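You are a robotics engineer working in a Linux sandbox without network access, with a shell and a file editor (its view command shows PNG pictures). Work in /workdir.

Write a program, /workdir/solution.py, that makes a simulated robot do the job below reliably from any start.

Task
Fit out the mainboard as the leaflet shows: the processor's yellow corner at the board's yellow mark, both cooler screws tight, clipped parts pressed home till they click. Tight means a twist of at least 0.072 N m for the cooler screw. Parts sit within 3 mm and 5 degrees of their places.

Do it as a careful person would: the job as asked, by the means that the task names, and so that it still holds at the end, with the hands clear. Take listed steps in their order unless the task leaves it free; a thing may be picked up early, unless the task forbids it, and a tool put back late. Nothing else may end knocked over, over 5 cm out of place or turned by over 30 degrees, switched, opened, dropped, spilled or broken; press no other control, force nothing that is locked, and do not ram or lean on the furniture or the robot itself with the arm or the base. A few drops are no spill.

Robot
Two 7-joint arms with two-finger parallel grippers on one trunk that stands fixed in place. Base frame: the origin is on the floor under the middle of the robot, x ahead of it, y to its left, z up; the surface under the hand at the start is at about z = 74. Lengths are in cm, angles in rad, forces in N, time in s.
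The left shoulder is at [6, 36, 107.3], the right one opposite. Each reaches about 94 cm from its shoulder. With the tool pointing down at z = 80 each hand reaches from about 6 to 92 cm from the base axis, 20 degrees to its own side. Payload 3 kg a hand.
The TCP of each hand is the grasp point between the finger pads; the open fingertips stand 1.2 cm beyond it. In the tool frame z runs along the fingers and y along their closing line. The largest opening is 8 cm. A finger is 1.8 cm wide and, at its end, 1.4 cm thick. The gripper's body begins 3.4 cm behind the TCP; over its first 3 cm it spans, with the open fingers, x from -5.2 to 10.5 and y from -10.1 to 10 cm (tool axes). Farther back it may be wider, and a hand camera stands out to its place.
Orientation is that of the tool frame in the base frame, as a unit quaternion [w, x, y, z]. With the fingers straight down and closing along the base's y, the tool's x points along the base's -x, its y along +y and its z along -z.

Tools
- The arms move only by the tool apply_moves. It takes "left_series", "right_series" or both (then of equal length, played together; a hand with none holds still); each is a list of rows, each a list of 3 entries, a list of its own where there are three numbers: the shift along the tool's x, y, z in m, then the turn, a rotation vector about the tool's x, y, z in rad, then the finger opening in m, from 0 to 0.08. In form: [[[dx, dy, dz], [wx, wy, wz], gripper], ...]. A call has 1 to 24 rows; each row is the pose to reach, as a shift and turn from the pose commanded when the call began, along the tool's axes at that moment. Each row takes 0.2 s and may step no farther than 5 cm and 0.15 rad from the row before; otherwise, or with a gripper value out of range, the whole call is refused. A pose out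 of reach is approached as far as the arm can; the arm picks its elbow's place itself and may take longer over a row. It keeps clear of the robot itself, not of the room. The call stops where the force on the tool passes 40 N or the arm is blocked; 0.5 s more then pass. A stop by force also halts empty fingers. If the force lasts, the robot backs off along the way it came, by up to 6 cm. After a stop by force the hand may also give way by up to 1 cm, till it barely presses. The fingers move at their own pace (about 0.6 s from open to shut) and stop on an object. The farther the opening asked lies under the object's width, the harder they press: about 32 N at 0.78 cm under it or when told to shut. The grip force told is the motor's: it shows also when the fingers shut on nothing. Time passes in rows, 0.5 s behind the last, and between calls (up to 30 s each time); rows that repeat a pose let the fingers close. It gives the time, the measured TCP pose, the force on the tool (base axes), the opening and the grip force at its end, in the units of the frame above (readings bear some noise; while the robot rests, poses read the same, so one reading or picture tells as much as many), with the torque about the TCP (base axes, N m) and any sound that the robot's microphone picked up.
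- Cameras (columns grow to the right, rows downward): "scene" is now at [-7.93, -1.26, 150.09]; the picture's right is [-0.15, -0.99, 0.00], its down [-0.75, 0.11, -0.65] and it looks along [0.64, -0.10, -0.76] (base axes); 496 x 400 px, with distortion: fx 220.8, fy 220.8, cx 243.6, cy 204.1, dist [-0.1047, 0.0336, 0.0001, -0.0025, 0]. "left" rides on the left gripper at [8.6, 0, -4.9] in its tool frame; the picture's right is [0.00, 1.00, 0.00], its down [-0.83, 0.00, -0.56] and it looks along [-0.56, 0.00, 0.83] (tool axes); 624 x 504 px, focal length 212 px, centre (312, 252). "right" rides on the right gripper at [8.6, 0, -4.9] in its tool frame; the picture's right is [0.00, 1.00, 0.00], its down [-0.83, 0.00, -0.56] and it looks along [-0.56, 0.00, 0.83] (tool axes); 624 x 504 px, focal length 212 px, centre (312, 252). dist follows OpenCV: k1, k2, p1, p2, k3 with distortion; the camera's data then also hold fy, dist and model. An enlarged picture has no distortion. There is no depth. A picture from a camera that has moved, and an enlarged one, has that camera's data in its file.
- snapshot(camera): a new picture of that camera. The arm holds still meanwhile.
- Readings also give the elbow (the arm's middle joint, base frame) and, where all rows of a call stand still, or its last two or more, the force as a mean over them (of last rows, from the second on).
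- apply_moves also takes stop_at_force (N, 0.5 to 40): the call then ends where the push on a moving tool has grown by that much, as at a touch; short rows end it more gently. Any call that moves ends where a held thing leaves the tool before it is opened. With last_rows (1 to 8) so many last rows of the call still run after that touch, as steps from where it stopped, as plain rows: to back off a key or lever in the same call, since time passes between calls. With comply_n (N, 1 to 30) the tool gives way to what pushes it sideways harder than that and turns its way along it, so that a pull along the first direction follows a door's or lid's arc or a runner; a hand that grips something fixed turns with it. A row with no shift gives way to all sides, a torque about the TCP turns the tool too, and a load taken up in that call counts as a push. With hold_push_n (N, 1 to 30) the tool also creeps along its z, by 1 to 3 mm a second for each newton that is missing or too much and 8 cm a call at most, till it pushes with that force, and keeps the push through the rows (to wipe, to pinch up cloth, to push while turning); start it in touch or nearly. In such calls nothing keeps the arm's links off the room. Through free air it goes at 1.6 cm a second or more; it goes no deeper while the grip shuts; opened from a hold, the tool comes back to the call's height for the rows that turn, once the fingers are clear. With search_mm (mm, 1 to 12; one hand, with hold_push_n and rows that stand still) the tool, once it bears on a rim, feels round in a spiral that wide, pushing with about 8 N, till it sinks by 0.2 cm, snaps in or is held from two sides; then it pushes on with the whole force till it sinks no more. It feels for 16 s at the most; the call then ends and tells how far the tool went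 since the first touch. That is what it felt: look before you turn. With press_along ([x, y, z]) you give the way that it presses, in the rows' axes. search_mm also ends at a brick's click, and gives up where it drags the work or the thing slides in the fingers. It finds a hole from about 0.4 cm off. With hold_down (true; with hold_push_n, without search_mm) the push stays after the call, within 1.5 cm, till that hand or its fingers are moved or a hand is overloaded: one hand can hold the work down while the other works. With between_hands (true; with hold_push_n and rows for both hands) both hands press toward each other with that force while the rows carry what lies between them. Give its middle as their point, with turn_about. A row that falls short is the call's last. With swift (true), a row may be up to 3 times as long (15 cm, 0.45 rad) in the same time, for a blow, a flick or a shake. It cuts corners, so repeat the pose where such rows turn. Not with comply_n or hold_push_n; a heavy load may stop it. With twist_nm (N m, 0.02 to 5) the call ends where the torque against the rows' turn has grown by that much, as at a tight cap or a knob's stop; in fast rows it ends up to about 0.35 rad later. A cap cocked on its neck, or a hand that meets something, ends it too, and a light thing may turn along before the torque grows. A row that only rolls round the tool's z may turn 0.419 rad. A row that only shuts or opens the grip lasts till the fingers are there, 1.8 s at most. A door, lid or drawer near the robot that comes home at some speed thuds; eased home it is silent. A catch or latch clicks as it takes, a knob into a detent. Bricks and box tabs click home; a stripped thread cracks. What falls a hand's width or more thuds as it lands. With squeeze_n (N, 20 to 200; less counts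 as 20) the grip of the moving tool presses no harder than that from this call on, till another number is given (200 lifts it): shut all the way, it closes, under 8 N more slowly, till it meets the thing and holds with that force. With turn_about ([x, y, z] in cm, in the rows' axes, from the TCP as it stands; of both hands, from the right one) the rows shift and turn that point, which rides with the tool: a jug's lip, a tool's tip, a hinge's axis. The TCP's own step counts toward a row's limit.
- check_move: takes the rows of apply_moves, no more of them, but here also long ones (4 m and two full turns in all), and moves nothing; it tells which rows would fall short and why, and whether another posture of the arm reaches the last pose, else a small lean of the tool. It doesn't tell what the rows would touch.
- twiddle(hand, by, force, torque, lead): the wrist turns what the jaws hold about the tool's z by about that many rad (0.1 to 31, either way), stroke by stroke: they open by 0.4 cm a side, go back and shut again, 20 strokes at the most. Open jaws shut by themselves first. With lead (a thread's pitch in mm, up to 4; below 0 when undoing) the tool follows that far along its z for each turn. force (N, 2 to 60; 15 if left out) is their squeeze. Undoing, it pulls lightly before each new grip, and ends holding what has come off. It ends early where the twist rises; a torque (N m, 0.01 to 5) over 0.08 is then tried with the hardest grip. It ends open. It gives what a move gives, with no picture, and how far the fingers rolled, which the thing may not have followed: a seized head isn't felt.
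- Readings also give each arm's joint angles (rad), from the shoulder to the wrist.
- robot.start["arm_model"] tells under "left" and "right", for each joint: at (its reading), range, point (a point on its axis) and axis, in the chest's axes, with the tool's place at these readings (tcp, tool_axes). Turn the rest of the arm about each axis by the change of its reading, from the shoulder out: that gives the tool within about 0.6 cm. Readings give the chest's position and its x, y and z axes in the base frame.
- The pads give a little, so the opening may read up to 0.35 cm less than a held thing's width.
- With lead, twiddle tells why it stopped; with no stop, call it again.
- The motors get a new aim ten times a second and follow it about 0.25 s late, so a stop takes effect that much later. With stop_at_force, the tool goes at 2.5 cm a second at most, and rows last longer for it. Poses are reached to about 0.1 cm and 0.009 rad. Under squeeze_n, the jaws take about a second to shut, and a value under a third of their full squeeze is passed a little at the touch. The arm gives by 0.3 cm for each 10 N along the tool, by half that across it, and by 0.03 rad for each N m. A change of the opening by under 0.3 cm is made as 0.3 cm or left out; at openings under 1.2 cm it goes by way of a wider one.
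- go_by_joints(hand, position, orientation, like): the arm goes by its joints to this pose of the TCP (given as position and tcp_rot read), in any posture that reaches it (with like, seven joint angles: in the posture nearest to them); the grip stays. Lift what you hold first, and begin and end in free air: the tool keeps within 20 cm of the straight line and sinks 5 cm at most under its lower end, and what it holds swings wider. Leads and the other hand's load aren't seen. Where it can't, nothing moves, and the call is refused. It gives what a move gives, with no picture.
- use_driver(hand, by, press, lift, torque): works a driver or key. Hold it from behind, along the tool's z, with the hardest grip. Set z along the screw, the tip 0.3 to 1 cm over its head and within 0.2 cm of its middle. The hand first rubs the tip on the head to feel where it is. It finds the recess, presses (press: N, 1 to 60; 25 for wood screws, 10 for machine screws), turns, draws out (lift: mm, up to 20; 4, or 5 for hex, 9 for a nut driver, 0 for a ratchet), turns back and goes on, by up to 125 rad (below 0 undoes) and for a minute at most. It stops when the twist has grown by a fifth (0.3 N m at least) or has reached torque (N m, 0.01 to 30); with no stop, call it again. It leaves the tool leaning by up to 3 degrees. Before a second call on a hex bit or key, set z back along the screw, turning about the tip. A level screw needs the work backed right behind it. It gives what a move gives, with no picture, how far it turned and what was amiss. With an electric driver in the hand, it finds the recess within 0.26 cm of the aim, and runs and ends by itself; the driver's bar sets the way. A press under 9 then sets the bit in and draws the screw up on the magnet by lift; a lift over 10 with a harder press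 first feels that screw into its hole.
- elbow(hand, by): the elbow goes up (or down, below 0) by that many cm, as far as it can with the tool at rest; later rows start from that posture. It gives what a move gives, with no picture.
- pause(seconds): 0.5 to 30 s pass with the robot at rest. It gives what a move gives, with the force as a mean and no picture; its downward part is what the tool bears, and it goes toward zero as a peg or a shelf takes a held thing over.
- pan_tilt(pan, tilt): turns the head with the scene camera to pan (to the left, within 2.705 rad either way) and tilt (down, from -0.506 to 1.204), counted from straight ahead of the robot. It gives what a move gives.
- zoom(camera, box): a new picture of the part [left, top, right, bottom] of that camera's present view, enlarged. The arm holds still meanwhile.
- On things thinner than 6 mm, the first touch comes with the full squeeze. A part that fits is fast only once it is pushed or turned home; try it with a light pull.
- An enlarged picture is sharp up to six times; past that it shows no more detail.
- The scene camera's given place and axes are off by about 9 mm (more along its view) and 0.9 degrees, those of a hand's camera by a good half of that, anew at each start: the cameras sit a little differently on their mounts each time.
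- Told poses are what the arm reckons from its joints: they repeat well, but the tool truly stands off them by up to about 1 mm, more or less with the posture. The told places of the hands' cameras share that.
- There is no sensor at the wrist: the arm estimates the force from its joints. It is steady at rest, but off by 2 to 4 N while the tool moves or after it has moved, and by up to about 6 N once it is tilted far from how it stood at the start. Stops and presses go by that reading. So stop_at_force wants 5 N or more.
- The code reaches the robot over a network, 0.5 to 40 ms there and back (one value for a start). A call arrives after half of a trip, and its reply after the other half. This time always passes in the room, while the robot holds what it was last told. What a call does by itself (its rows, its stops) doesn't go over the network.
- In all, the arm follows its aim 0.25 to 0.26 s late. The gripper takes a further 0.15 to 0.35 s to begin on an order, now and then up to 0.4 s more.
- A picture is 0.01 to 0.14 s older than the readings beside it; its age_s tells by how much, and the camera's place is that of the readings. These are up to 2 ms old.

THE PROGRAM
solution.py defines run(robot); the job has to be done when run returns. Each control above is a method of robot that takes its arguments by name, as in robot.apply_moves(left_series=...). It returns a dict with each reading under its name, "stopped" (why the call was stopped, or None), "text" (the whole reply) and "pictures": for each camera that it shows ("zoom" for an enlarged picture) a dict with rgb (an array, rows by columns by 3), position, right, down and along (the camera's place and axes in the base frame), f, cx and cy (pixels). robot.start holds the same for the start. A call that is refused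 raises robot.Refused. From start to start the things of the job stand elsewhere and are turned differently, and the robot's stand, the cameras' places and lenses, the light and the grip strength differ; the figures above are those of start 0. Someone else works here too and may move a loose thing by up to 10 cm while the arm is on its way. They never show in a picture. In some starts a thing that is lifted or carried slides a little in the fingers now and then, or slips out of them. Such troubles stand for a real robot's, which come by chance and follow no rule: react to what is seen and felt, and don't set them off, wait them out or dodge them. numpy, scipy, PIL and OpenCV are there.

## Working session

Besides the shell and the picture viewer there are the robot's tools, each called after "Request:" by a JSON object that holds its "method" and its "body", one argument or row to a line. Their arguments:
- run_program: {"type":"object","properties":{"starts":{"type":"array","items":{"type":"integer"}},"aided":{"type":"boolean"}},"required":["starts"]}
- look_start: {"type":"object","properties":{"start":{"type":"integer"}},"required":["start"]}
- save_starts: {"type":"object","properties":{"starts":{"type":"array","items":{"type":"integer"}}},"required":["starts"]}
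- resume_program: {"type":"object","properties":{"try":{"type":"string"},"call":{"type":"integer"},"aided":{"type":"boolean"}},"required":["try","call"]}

Start 0 reads:
time_s: 0.0
left_position: [50.99, 14.3, 105.36]
left_tcp_rot: [0.0, 0.0, 1.0, 0.0]
left_force: [0.0, -0.1, 0.0]
left_wrist_torque: [-0.02, 0.01, 0.01]
left_grip_width: 8.0
left_gripper_force: 0.1
left_joint angles: [0.363, -0.124, 0.084, 2.258, 0.012, 1.005, 0.44]
left_elbow: [9.71, 33.8, 139.69]
right_position: [53.24, -23.39, 103.72]
right_tcp_rot: [0.0, 0.0, 1.0, 0.0]
right_force: [-0.1, 0.0, 0.1]
right_wrist_torque: [0.0, -0.01, 0.0]
right_grip_width: 8.0
right_gripper_force: 0.2
right_joint angles: [0.164, -0.136, 0.094, 2.318, 0.016, 0.958, 0.248]
right_elbow: [9.69, -34.6, 139.69]
chest position: [0.01, 0.01, 107.31]
chest axes: [[1.0, 0.0, 0.0], [0.0, 1.0, 0.0], [0.0, 0.0, 1.0]]
head pan, tilt: [-0.148, 0.867]
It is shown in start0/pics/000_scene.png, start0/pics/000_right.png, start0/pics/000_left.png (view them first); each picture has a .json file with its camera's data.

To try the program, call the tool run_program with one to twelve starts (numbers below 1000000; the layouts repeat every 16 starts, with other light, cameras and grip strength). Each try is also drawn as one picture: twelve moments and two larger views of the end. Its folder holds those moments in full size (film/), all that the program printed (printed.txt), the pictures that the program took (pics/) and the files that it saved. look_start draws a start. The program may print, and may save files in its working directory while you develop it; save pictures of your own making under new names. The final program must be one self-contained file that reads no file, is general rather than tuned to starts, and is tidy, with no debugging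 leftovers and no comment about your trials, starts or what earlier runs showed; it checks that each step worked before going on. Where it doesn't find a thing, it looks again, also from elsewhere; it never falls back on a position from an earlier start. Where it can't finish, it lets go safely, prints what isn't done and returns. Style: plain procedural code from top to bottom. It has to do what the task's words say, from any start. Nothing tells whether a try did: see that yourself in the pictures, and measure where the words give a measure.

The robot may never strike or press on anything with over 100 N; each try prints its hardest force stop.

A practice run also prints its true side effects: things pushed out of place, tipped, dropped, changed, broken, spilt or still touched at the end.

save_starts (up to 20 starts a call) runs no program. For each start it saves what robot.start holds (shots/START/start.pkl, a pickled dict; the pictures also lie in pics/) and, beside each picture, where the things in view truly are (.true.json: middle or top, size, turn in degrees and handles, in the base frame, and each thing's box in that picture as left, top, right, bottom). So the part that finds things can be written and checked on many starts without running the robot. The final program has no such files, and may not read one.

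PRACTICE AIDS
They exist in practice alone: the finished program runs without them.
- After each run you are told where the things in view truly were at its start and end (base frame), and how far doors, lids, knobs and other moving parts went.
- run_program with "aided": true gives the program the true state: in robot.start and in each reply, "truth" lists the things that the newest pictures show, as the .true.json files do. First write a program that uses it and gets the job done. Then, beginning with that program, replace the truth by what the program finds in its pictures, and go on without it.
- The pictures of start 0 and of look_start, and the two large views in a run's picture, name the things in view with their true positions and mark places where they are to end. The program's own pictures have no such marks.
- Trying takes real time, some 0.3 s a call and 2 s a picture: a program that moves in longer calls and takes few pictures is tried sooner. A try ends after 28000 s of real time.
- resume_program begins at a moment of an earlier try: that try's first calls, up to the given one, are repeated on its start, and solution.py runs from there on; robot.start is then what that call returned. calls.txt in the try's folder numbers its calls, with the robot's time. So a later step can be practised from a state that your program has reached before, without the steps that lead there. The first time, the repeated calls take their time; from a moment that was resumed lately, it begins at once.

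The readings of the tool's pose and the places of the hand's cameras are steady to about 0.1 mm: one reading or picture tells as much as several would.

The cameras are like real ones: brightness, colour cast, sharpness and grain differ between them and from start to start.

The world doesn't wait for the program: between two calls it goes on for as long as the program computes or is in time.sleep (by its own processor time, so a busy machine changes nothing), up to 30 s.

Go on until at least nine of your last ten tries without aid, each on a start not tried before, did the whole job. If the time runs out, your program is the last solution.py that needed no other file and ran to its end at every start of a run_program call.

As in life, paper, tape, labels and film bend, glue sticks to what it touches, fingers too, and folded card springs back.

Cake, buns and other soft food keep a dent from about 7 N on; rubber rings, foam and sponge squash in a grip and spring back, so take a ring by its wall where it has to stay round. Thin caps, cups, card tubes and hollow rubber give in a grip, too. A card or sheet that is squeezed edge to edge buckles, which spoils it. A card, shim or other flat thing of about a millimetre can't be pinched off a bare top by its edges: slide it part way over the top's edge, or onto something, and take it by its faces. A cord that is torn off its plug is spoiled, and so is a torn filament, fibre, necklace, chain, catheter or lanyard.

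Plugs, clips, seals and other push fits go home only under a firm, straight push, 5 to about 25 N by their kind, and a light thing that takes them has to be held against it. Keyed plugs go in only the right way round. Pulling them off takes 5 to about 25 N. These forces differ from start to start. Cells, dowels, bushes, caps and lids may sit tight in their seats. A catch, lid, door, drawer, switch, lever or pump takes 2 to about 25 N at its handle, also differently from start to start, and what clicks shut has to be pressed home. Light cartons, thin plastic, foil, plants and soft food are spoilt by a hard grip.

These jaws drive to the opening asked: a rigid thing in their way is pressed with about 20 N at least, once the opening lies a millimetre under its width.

```bash
cd /workdir; ls -laR . | head -50; cat start0/pics/*.json; nproc; free -g; python3 -V
```

```text
.:
total 16
drwxr-xr-x  4 agent agent 4096 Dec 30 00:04 .
drwxr-xr-x 22 root  root  4096 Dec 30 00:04 ..
drwxr-xr-x  2 agent agent 4096 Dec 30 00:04 pics
drwxr-xr-x  3 agent agent 4096 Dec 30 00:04 start0

./pics:
total 8
drwxr-xr-x 2 agent agent 4096 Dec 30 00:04 .
drwxr-xr-x 4 agent agent 4096 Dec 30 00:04 ..

./start0:
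total 12
drwxr-xr-x 3 agent agent 4096 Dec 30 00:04 .
drwxr-xr-x 4 agent agent 4096 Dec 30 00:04 ..
drwxr-xr-x 2 agent agent 4096 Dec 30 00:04 pics

./start0/pics:
total 1052
drwxr-xr-x 2 agent agent   4096 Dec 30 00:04 .
drwxr-xr-x 3 agent agent   4096 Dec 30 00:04 ..
-rw-r--r-- 1 agent agent    193 Jan  1  1970 000_left.json
-rw-r--r-- 1 agent agent 381360 Jan  1  1970 000_left.png
-rw-r--r-- 1 agent agent    195 Jan  1  1970 000_right.json
-rw-r--r-- 1 agent agent 400410 Jan  1  1970 000_right.png
-rw-r--r-- 1 agent agent    276 Jan  1  1970 000_scene.json
-rw-r--r-- 1 agent agent 269601 Jan  1  1970 000_scene.png
{"position": [42.38, 14.3, 110.29], "right": [-0.0009, 1.0, -0.0003], "down": [0.8266, 0.0009, 0.5628], "along": [0.5628, 0.0002, -0.8266], "f": 212.2, "cx": 312.0, "cy": 252.0, "age_s": 0.043}{"position": [44.55, -23.41, 108.48], "right": [-0.0012, 1.0, -0.0002], "down": [0.8263, 0.0011, 0.5633], "along": [0.5633, 0.0005, -0.8263], "f": 212.2, "cx": 312.0, "cy": 252.0, "age_s": 0.049}{"position": [-7.93, -1.26, 150.09], "right": [-0.1472, -0.9891, 0.0], "down": [-0.7539, 0.1122, -0.6473], "along": [0.6403, -0.0953, -0.7622], "f": 220.8, "cx": 243.6, "cy": 204.1, "fy": 220.8, "dist": [-0.1047, 0.0336, 0.0001, -0.0025, 0], "model": "radial", "age_s": 0.027}2
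               total        used        free      shared  buff/cache   available
Mem:               3           0           3           0           0           3
Swap:              0           0           0
Python 3.13.15
```

View /workdir/start0/pics/000_scene.png

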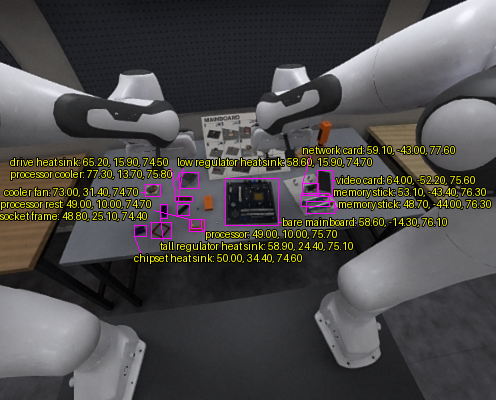

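View /workdir/start0/pics/000_right.png

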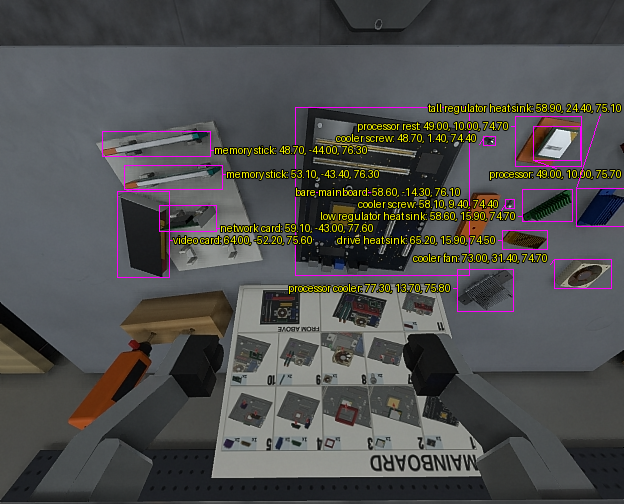

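View /workdir/start0/pics/000_left.png

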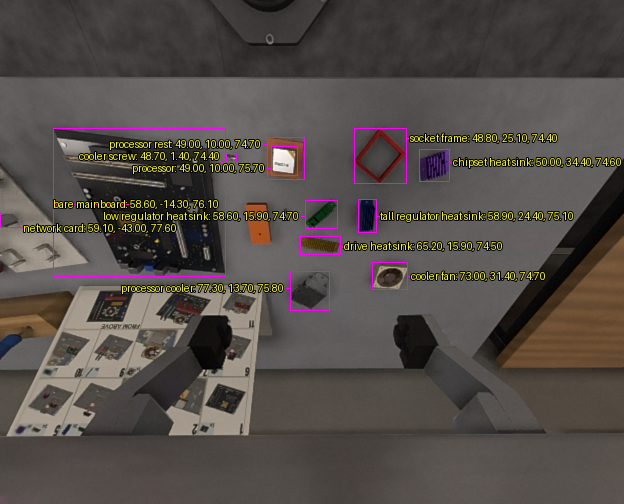

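Request:
{"method": "save_starts", "body": {
  "starts": [0,1,2,3,4,5,6,7,8,9,10,11,12,13,14,15]
}}

```text
shots/0: start.pkl, pics/000_scene.true.json, pics/000_right.true.json, pics/000_left.true.json
shots/1: start.pkl, pics/000_scene.true.json, pics/000_right.true.json, pics/000_left.true.json
shots/2: start.pkl, pics/000_scene.true.json, pics/000_right.true.json, pics/000_left.true.json
shots/3: start.pkl, pics/000_scene.true.json, pics/000_right.true.json, pics/000_left.true.json
shots/4: start.pkl, pics/000_scene.true.json, pics/000_right.true.json, pics/000_left.true.json
shots/5: start.pkl, pics/000_scene.true.json, pics/000_right.true.json, pics/000_left.true.json
shots/6: start.pkl, pics/000_scene.true.json, pics/000_right.true.json, pics/000_left.true.json
shots/7: start.pkl, pics/000_scene.true.json, pics/000_right.true.json, pics/000_left.true.json
shots/8: start.pkl, pics/000_scene.true.json, pics/000_right.true.json, pics/000_left.true.json
shots/9: start.pkl, pics/000_scene.true.json, pics/000_right.true.json, pics/000_left.true.json
shots/10: start.pkl, pics/000_scene.true.json, pics/000_right.true.json, pics/000_left.true.json
shots/11: start.pkl, pics/000_scene.true.json, pics/000_right.true.json, pics/000_left.true.json
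shots/12: start.pkl, pics/000_scene.true.json, pics/000_right.true.json, pics/000_left.true.json
shots/13: start.pkl, pics/000_scene.true.json, pics/000_right.true.json, pics/000_left.true.json
shots/14: start.pkl, pics/000_scene.true.json, pics/000_right.true.json, pics/000_left.true.json
shots/15: start.pkl, pics/000_scene.true.json, pics/000_right.true.json, pics/000_left.true.json
```

Request:
{"method": "look_start", "body": {
  "start": 1
}}

```text
time_s: 0.0
left_position: [47.3, 29.46, 103.66]
left_tcp_rot: [-0.001, -0.001, 1.0, -0.002]
left_force: [-0.1, -0.1, 0.5]
left_wrist_torque: [0.01, 0.01, 0.0]
left_grip_width: 8.0
left_gripper_force: 0.1
left_joint angles: [0.068, -0.351, 0.086, 2.536, 0.04, 0.958, 0.127]
left_elbow: [2.81, 35.5, 139.8]
right_position: [40.81, -4.44, 109.03]
right_tcp_rot: [0.0, 0.0, 1.0, 0.001]
right_force: [0.1, -0.1, -0.2]
right_wrist_torque: [0.01, 0.01, 0.0]
right_grip_width: 8.0
right_gripper_force: 0.2
right_joint angles: [0.567, -0.251, 0.159, 2.293, 0.045, 1.094, 0.702]
right_elbow: [5.3, -34.9, 139.91]
chest position: [-0.0, -0.0, 107.3]
chest axes: [[1.0, 0.0, 0.0], [0.0, 1.0, 0.0], [0.0, 0.0, 1.0]]
head pan, tilt: [0.155, 0.852]
pictures: runs/002_start1/pics/000_scene.png, runs/002_start1/pics/000_right.png, runs/002_start1/pics/000_left.png
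```

```bash
cd /workdir; ls -R shots/0 runs; cat shots/0/pics/000_right.true.json; echo; cat shots/0/pics/000_left.true.json; echo;  cat shots/0/pics/000_scene.true.json; python3 -c "
import pickle
d=pickle.load(open('shots/0/start.pkl','rb'))
for k,v in d.items():
    if k!='pictures': print(k,':',v)
print({k:{a:(b if a!='rgb' else b.shape) for a,b in v.items()} for k,v in d['pictures'].items()})
"; pip list 2>/dev/null; which gcc g++ cc
```

```text
runs:
002_start1

runs/002_start1:
pics

runs/002_start1/pics:
000_left.json
000_left.png
000_right.json
000_right.png
000_scene.json
000_scene.png

shots/0:
pics
start.pkl

shots/0/pics:
000_left.json
000_left.png
000_left.true.json
000_right.json
000_right.png
000_right.true.json
000_scene.json
000_scene.png
000_scene.true.json
{"time_s": 0.0, "things": [{"name": "bare mainboard", "centre": [58.6, -14.3, 76.1], "size": [25.2, 22.2, 4.2], "yaw": 173.0, "tilt": 0, "foot_top_z": [74.0, 78.2], "box": [295, 107, 469, 275]}, {"name": "processor", "centre": [49.0, 10.0, 75.7], "size": [3.8, 3.8, 0.5], "yaw": -98.0, "tilt": 0, "foot_top_z": [75.5, 75.9], "box": [533, 126, 580, 160]}, {"name": "socket frame", "centre": [48.8, 25.1, 74.4], "size": [5.8, 5.8, 0.7], "yaw": 145.0, "tilt": 0, "foot_top_z": [74.0, 74.7]}, {"name": "processor cooler", "centre": [77.3, 13.7, 75.8], "size": [10.8, 5.8, 3.6], "yaw": 142.0, "tilt": 0, "foot_top_z": [74.0, 77.6], "box": [457, 269, 513, 311]}, {"name": "tall regulator heat sink", "centre": [58.9, 24.4, 75.1], "size": [2.2, 6.4, 2.2], "yaw": 93.0, "tilt": 0, "foot_top_z": [74.0, 76.2], "box": [576, 188, 624, 226]}, {"name": "low regulator heat sink", "centre": [58.6, 15.9, 74.7], "size": [6.6, 1.6, 1.5], "yaw": 134.0, "tilt": 0, "foot_top_z": [74.0, 75.5], "box": [522, 189, 572, 221]}, {"name":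 "chipset heat sink", "centre": [50.0, 34.4, 74.6], "size": [4.4, 3.6, 1.2], "yaw": -69.0, "tilt": 0, "foot_top_z": [74.0, 75.2]}, {"name": "drive heat sink", "centre": [65.2, 15.9, 74.5], "size": [7.8, 2.2, 1.0], "yaw": -102.0, "tilt": 0, "foot_top_z": [74.0, 75.0], "box": [502, 230, 547, 249]}, {"name": "cooler screw", "centre": [58.1, 9.4, 74.4], "size": [0.9, 0.9, 1.4], "yaw": 166.0, "tilt": 75, "foot_top_z": [73.7, 75.0], "box": [505, 199, 514, 208]}, {"name": "cooler screw", "centre": [48.7, 1.4, 74.4], "size": [0.9, 0.9, 1.4], "yaw": -116.0, "tilt": 75, "foot_top_z": [73.7, 75.0], "box": [483, 136, 495, 145]}, {"name": "cooler fan", "centre": [73.0, 31.4, 74.7], "size": [6.0, 6.0, 1.5], "yaw": 85.0, "tilt": 0, "foot_top_z": [74.0, 75.5], "box": [554, 259, 611, 288]}, {"name": "memory stick", "centre": [48.7, -44.0, 76.3], "size": [0.7, 13.3, 3.5], "yaw": -171.0, "tilt": 1, "foot_top_z": [74.6, 78.1], "box": [102, 131, 210, 156]}, {"name": "memory stick", "centre": [53.1, -43.4, 76.3], "size": [0.7, 13.3, 3.5], "yaw": -171.0, "tilt": 1, "foot_top_z": [74.6, 78.1], "box": [124, 165, 222, 189]}, {"name": "video card", "centre": [64.0, -52.2, 75.6], "size": [15.2, 2.1, 6.8], "yaw": -22.0, "tilt": 94, "foot_top_z": [74.0, 77.2], "box": [117, 191, 169, 277]}, {"name": "network card", "centre": [59.1, -43.0, 77.6], "size": [7.2, 1.4, 6.0], "yaw": -81.0, "tilt": 1, "foot_top_z": [74.6, 80.6], "box": [159, 205, 216, 231]}, {"name": "processor rest", "centre": [49.0, 10.0, 74.7], "size": [5.6, 5.6, 1.5], "yaw": -98.0, "tilt": 0, "foot_top_z": [74.0, 75.5], "box": [515, 116, 581, 166]}]}
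{"time_s": 0.0, "things": [{"name": "bare mainboard", "centre": [58.6, -14.3, 76.1], "size": [25.2, 22.2, 4.2], "yaw": 173.0, "tilt": 0, "foot_top_z": [74.0, 78.2], "box": [53, 128, 225, 276]}, {"name": "processor", "centre": [49.0, 10.0, 75.7], "size": [3.8, 3.8, 0.5], "yaw": -98.0, "tilt": 0, "foot_top_z": [75.5, 75.9], "box": [271, 146, 297, 175]}, {"name": "socket frame", "centre": [48.8, 25.1, 74.4], "size": [5.8, 5.8, 0.7], "yaw": 145.0, "tilt": 0, "foot_top_z": [74.0, 74.7], "box": [354, 128, 406, 183]}, {"name": "processor cooler", "centre": [77.3, 13.7, 75.8], "size": [10.8, 5.8, 3.6], "yaw": 142.0, "tilt": 0, "foot_top_z": [74.0, 77.6], "box": [290, 271, 329, 310]}, {"name": "tall regulator heat sink", "centre": [58.9, 24.4, 75.1], "size": [2.2, 6.4, 2.2], "yaw": 93.0, "tilt": 0, "foot_top_z": [74.0, 76.2], "box": [358, 199, 376, 232]}, {"name": "low regulator heat sink", "centre": [58.6, 15.9, 74.7], "size": [6.6, 1.6, 1.5], "yaw": 134.0, "tilt": 0, "foot_top_z": [74.0, 75.5], "box": [305, 200, 337, 228]}, {"name": "chipset heat sink", "centre": [50.0, 34.4, 74.6], "size": [4.4, 3.6, 1.2], "yaw": -69.0, "tilt": 0, "foot_top_z": [74.0, 75.2], "box": [419, 149, 449, 181]}, {"name": "drive heat sink", "centre": [65.2, 15.9, 74.5], "size": [7.8, 2.2, 1.0], "yaw": -102.0, "tilt": 0, "foot_top_z": [74.0, 75.0], "box": [300, 236, 340, 254]}, {"name": "cooler screw", "centre": [58.1, 9.4, 74.4], "size": [0.9, 0.9, 1.4], "yaw": 166.0, "tilt": 75, "foot_top_z": [73.7, 75.0]}, {"name": "cooler screw", "centre": [48.7, 1.4, 74.4], "size": [0.9, 0.9, 1.4], "yaw": -116.0, "tilt": 75, "foot_top_z": [73.7, 75.0], "box": [226, 153, 236, 161]}, {"name": "cooler fan", "centre": [73.0, 31.4, 74.7], "size": [6.0, 6.0, 1.5], "yaw": 85.0, "tilt": 0, "foot_top_z": [74.0, 75.5], "box":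 [372, 262, 407, 289]}, {"name": "memory stick", "centre": [48.7, -44.0, 76.3], "size": [0.7, 13.3, 3.5], "yaw": -171.0, "tilt": 1, "foot_top_z": [74.6, 78.1]}, {"name": "memory stick", "centre": [53.1, -43.4, 76.3], "size": [0.7, 13.3, 3.5], "yaw": -171.0, "tilt": 1, "foot_top_z": [74.6, 78.1]}, {"name": "video card", "centre": [64.0, -52.2, 75.6], "size": [15.2, 2.1, 6.8], "yaw": -22.0, "tilt": 94, "foot_top_z": [74.0, 77.2]}, {"name": "network card", "centre": [59.1, -43.0, 77.6], "size": [7.2, 1.4, 6.0], "yaw": -81.0, "tilt": 1, "foot_top_z": [74.6, 80.6], "box": [0, 213, 19, 227]}, {"name": "processor rest", "centre": [49.0, 10.0, 74.7], "size": [5.6, 5.6, 1.5], "yaw": -98.0, "tilt": 0, "foot_top_z": [74.0, 75.5], "box": [267, 137, 304, 179]}]}
{"time_s": 0.0, "things": [{"name": "bare mainboard", "centre": [58.6, -14.3, 76.1], "size": [25.2, 22.2, 4.2], "yaw": 173.0, "tilt": 0, "foot_top_z": [74.0, 78.2], "box": [225, 178, 278, 225]}, {"name": "processor", "centre": [49.0, 10.0, 75.7], "size": [3.8, 3.8, 0.5], "yaw": -98.0, "tilt": 0, "foot_top_z": [75.5, 75.9], "box": [191, 219, 201, 228]}, {"name": "socket frame", "centre": [48.8, 25.1, 74.4], "size": [5.8, 5.8, 0.7], "yaw": 145.0, "tilt": 0, "foot_top_z": [74.0, 74.7], "box": [151, 222, 171, 238]}, {"name": "processor cooler", "centre": [77.3, 13.7, 75.8], "size": [10.8, 5.8, 3.6], "yaw": 142.0, "tilt": 0, "foot_top_z": [74.0, 77.6], "box": [179, 172, 198, 188]}, {"name": "tall regulator heat sink", "centre": [58.9, 24.4, 75.1], "size": [2.2, 6.4, 2.2], "yaw": 93.0, "tilt": 0, "foot_top_z": [74.0, 76.2], "box": [160, 204, 167, 218]}, {"name": "low regulator heat sink", "centre": [58.6, 15.9, 74.7], "size": [6.6, 1.6, 1.5], "yaw": 134.0, "tilt": 0, "foot_top_z": [74.0, 75.5], "box": [177, 204, 189, 215]}, {"name":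 "chipset heat sink", "centre": [50.0, 34.4, 74.6], "size": [4.4, 3.6, 1.2], "yaw": -69.0, "tilt": 0, "foot_top_z": [74.0, 75.2], "box": [134, 225, 146, 236]}, {"name": "drive heat sink", "centre": [65.2, 15.9, 74.5], "size": [7.8, 2.2, 1.0], "yaw": -102.0, "tilt": 0, "foot_top_z": [74.0, 75.0], "box": [175, 196, 192, 201]}, {"name": "cooler screw", "centre": [58.1, 9.4, 74.4], "size": [0.9, 0.9, 1.4], "yaw": 166.0, "tilt": 75, "foot_top_z": [73.7, 75.0]}, {"name": "cooler screw", "centre": [48.7, 1.4, 74.4], "size": [0.9, 0.9, 1.4], "yaw": -116.0, "tilt": 75, "foot_top_z": [73.7, 75.0]}, {"name": "cooler fan", "centre": [73.0, 31.4, 74.7], "size": [6.0, 6.0, 1.5], "yaw": 85.0, "tilt": 0, "foot_top_z": [74.0, 75.5], "box": [145, 184, 160, 196]}, {"name": "memory stick", "centre": [48.7, -44.0, 76.3], "size": [0.7, 13.3, 3.5], "yaw": -171.0, "tilt": 1, "foot_top_z": [74.6, 78.1], "box": [306, 201, 334, 213]}, {"name": "memory stick", "centre": [53.1, -43.4, 76.3], "size": [0.7, 13.3, 3.5], "yaw": -171.0, "tilt": 1, "foot_top_z": [74.6, 78.1], "box": [301, 193, 329, 206]}, {"name": "video card", "centre": [64.0, -52.2, 75.6], "size": [15.2, 2.1, 6.8], "yaw": -22.0, "tilt": 94, "foot_top_z": [74.0, 77.2], "box": [317, 170, 332, 196]}, {"name": "network card", "centre": [59.1, -43.0, 77.6], "size": [7.2, 1.4, 6.0], "yaw": -81.0, "tilt": 1, "foot_top_z": [74.6, 80.6], "box": [302, 183, 318, 195]}, {"name": "processor rest", "centre": [49.0, 10.0, 74.7], "size": [5.6, 5.6, 1.5], "yaw": -98.0, "tilt": 0, "foot_top_z": [74.0, 75.5], "box": [189, 219, 204, 231]}]}stopped : None
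text : time_s: 0.0
left_position: [50.99, 14.3, 105.36]
left_tcp_rot: [0.0, 0.0, 1.0, 0.0]
left_force: [0.0, -0.1, 0.0]
left_wrist_torque: [-0.02, 0.01, 0.01]
left_grip_width: 8.0
left_gripper_force: 0.1
left_joint angles: [0.363, -0.124, 0.084, 2.258, 0.012, 1.005, 0.44]
left_elbow: [9.71, 33.8, 139.69]
right_position: [53.24, -23.39, 103.72]
right_tcp_rot: [0.0, 0.0, 1.0, 0.0]
right_force: [-0.1, 0.0, 0.1]
right_wrist_torque: [0.0, -0.01, 0.0]
right_grip_width: 8.0
right_gripper_force: 0.2
right_joint angles: [0.164, -0.136, 0.094, 2.318, 0.016, 0.958, 0.248]
right_elbow: [9.69, -34.6, 139.69]
chest position: [0.01, 0.01, 107.31]
chest axes: [[1.0, 0.0, 0.0], [0.0, 1.0, 0.0], [0.0, 0.0, 1.0]]
head pan, tilt: [-0.148, 0.867]
time_s : 0.0
left_position : [50.99, 14.3, 105.36]
left_tcp_rot : [0.0, 0.0, 1.0, 0.0]
left_force : [0.0, -0.1, 0.0]
left_wrist_torque : [-0.02, 0.01, 0.01]
left_grip_width : 8.0
left_gripper_force : 0.1
left_joint angles : [0.363, -0.124, 0.084, 2.258, 0.012, 1.005, 0.44]
left_elbow : [9.71, 33.8, 139.69]
right_position : [53.24, -23.39, 103.72]
right_tcp_rot : [0.0, 0.0, 1.0, 0.0]
right_force : [-0.1, 0.0, 0.1]
right_wrist_torque : [0.0, -0.01, 0.0]
right_grip_width : 8.0
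right_gripper_force : 0.2
right_joint angles : [0.164, -0.136, 0.094, 2.318, 0.016, 0.958, 0.248]
right_elbow : [9.69, -34.6, 139.69]
chest position : [0.01, 0.01, 107.31]
chest axes : [[1.0, 0.0, 0.0], [0.0, 1.0, 0.0], [0.0, 0.0, 1.0]]
head pan, tilt : [-0.148, 0.867]
arm_model : {'left': {'at': [0.36285, -0.12322, 0.08447, 2.25863, 0.01239, 1.00618, 0.44052], 'range': [[-2.86234, 2.86234], [-1.72788, 1.72788], [-2.86234, 2.86234], [0.10472, 3.03687], [-2.86234, 2.86234], [-0.57596, 3.12414], [-3.64774, 2.07694]], 'point': [[6.0, 36.0, 0.0], [6.0, 36.0, 0.0], [2.37, 37.38, 31.36], [9.75, 33.83, 32.37], [43.04, 18.04, 18.78], [43.04, 18.04, 18.78], [51.0, 14.29, 8.08]], 'axis': [[0.0, 0.0, -1.0], [0.3549, 0.9349, 0.0], [0.115, -0.0436, -0.9924], [0.432, 0.9018, 0.0104], [-0.7641, 0.3599, 0.5353], [0.426, 0.9047, -0.0001], [0.0003, -0.0001, 1.0]], 'slides': [False, False, False, False, False, False, False], 'tcp': [51.0, 14.29, -1.92], 'tool_axes': [[-1.0, -0.0004, 0.0003], [-0.0004, 1.0, 0.0001], [-0.0003, 0.0001, -1.0]]}, 'right': {'at': [0.16476, -0.13596, 0.09407, 2.3178, 0.01553, 0.95906, 0.24819], 'range': [[-2.86234, 2.86234], [-1.72788, 1.72788], [-2.86234, 2.86234], [0.10472, 3.03687], [-2.86234, 2.86234], [-0.57596, 3.12414], [-3.64774, 2.07694]], 'point': [[6.0, -36.0, 0.0], [6.0, -36.0, 0.0], [1.78, -36.7, 31.31], [9.68, -34.6, 32.42], [44.71, -25.56, 17.13], [44.71, -25.56, 17.13], [53.24, -23.4, 6.43]], 'axis': [[0.0, 0.0, 1.0], [-0.1639, 0.9865, 0.0], [-0.1337, -0.0222, 0.9908], [-0.255, 0.9668, -0.0127], [0.7935, 0.2018, -0.5741], [-0.2464, 0.9692, 0.0], [0.0002, 0.0, -1.0]], 'slides': [False, False, False, False, False, False, False], 'tcp': [53.24, -23.39, -3.57], 'tool_axes': [[-1.0, -0.0009, -0.0002], [-0.0009, 1.0, 0.0], [0.0002, 0.0, -1.0]]}}
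{'scene': {'position': array([ -7.93,  -1.26, 150.09]), 'right': array([-0.1472, -0.9891,  0.    ]), 'down': array([-0.7539,  0.1122, -0.6473]), 'along': array([ 0.6403, -0.0953, -0.7622]), 'f': 220.8, 'cx': 243.6, 'cy': 204.1, 'fy': 220.8, 'dist': array([-1.047e-01,  3.360e-02,  1.000e-04, -2.500e-03,  0.000e+00]), 'model': 'radial', 'age_s': 0.027, 'rgb': (400, 496, 3)}, 'right': {'position': array([ 44.55, -23.41, 108.48]), 'right': array([-1.2e-03,  1.0e+00, -2.0e-04]), 'down': array([0.8263, 0.0011, 0.5633]), 'along': array([ 5.633e-01,  5.000e-04, -8.263e-01]), 'f': 212.2, 'cx': 312.0, 'cy': 252.0, 'age_s': 0.049, 'rgb': (504, 624, 3)}, 'left': {'position': array([ 42.38,  14.3 , 110.29]), 'right': array([-9.e-04,  1.e+00, -3.e-04]), 'down': array([0.8266, 0.0009, 0.5628]), 'along': array([ 5.628e-01,  2.000e-04, -8.266e-01]), 'f': 212.2, 'cx': 312.0, 'cy': 252.0, 'age_s': 0.043, 'rgb': (504, 624, 3)}}which: no gcc in (/usr/local/sbin:/usr/local/bin:/usr/sbin:/usr/bin:/sbin:/bin)
which: no g++ in (/usr/local/sbin:/usr/local/bin:/usr/sbin:/usr/bin:/sbin:/bin)
which: no cc in (/usr/local/sbin:/usr/local/bin:/usr/sbin:/usr/bin:/sbin:/bin)
```

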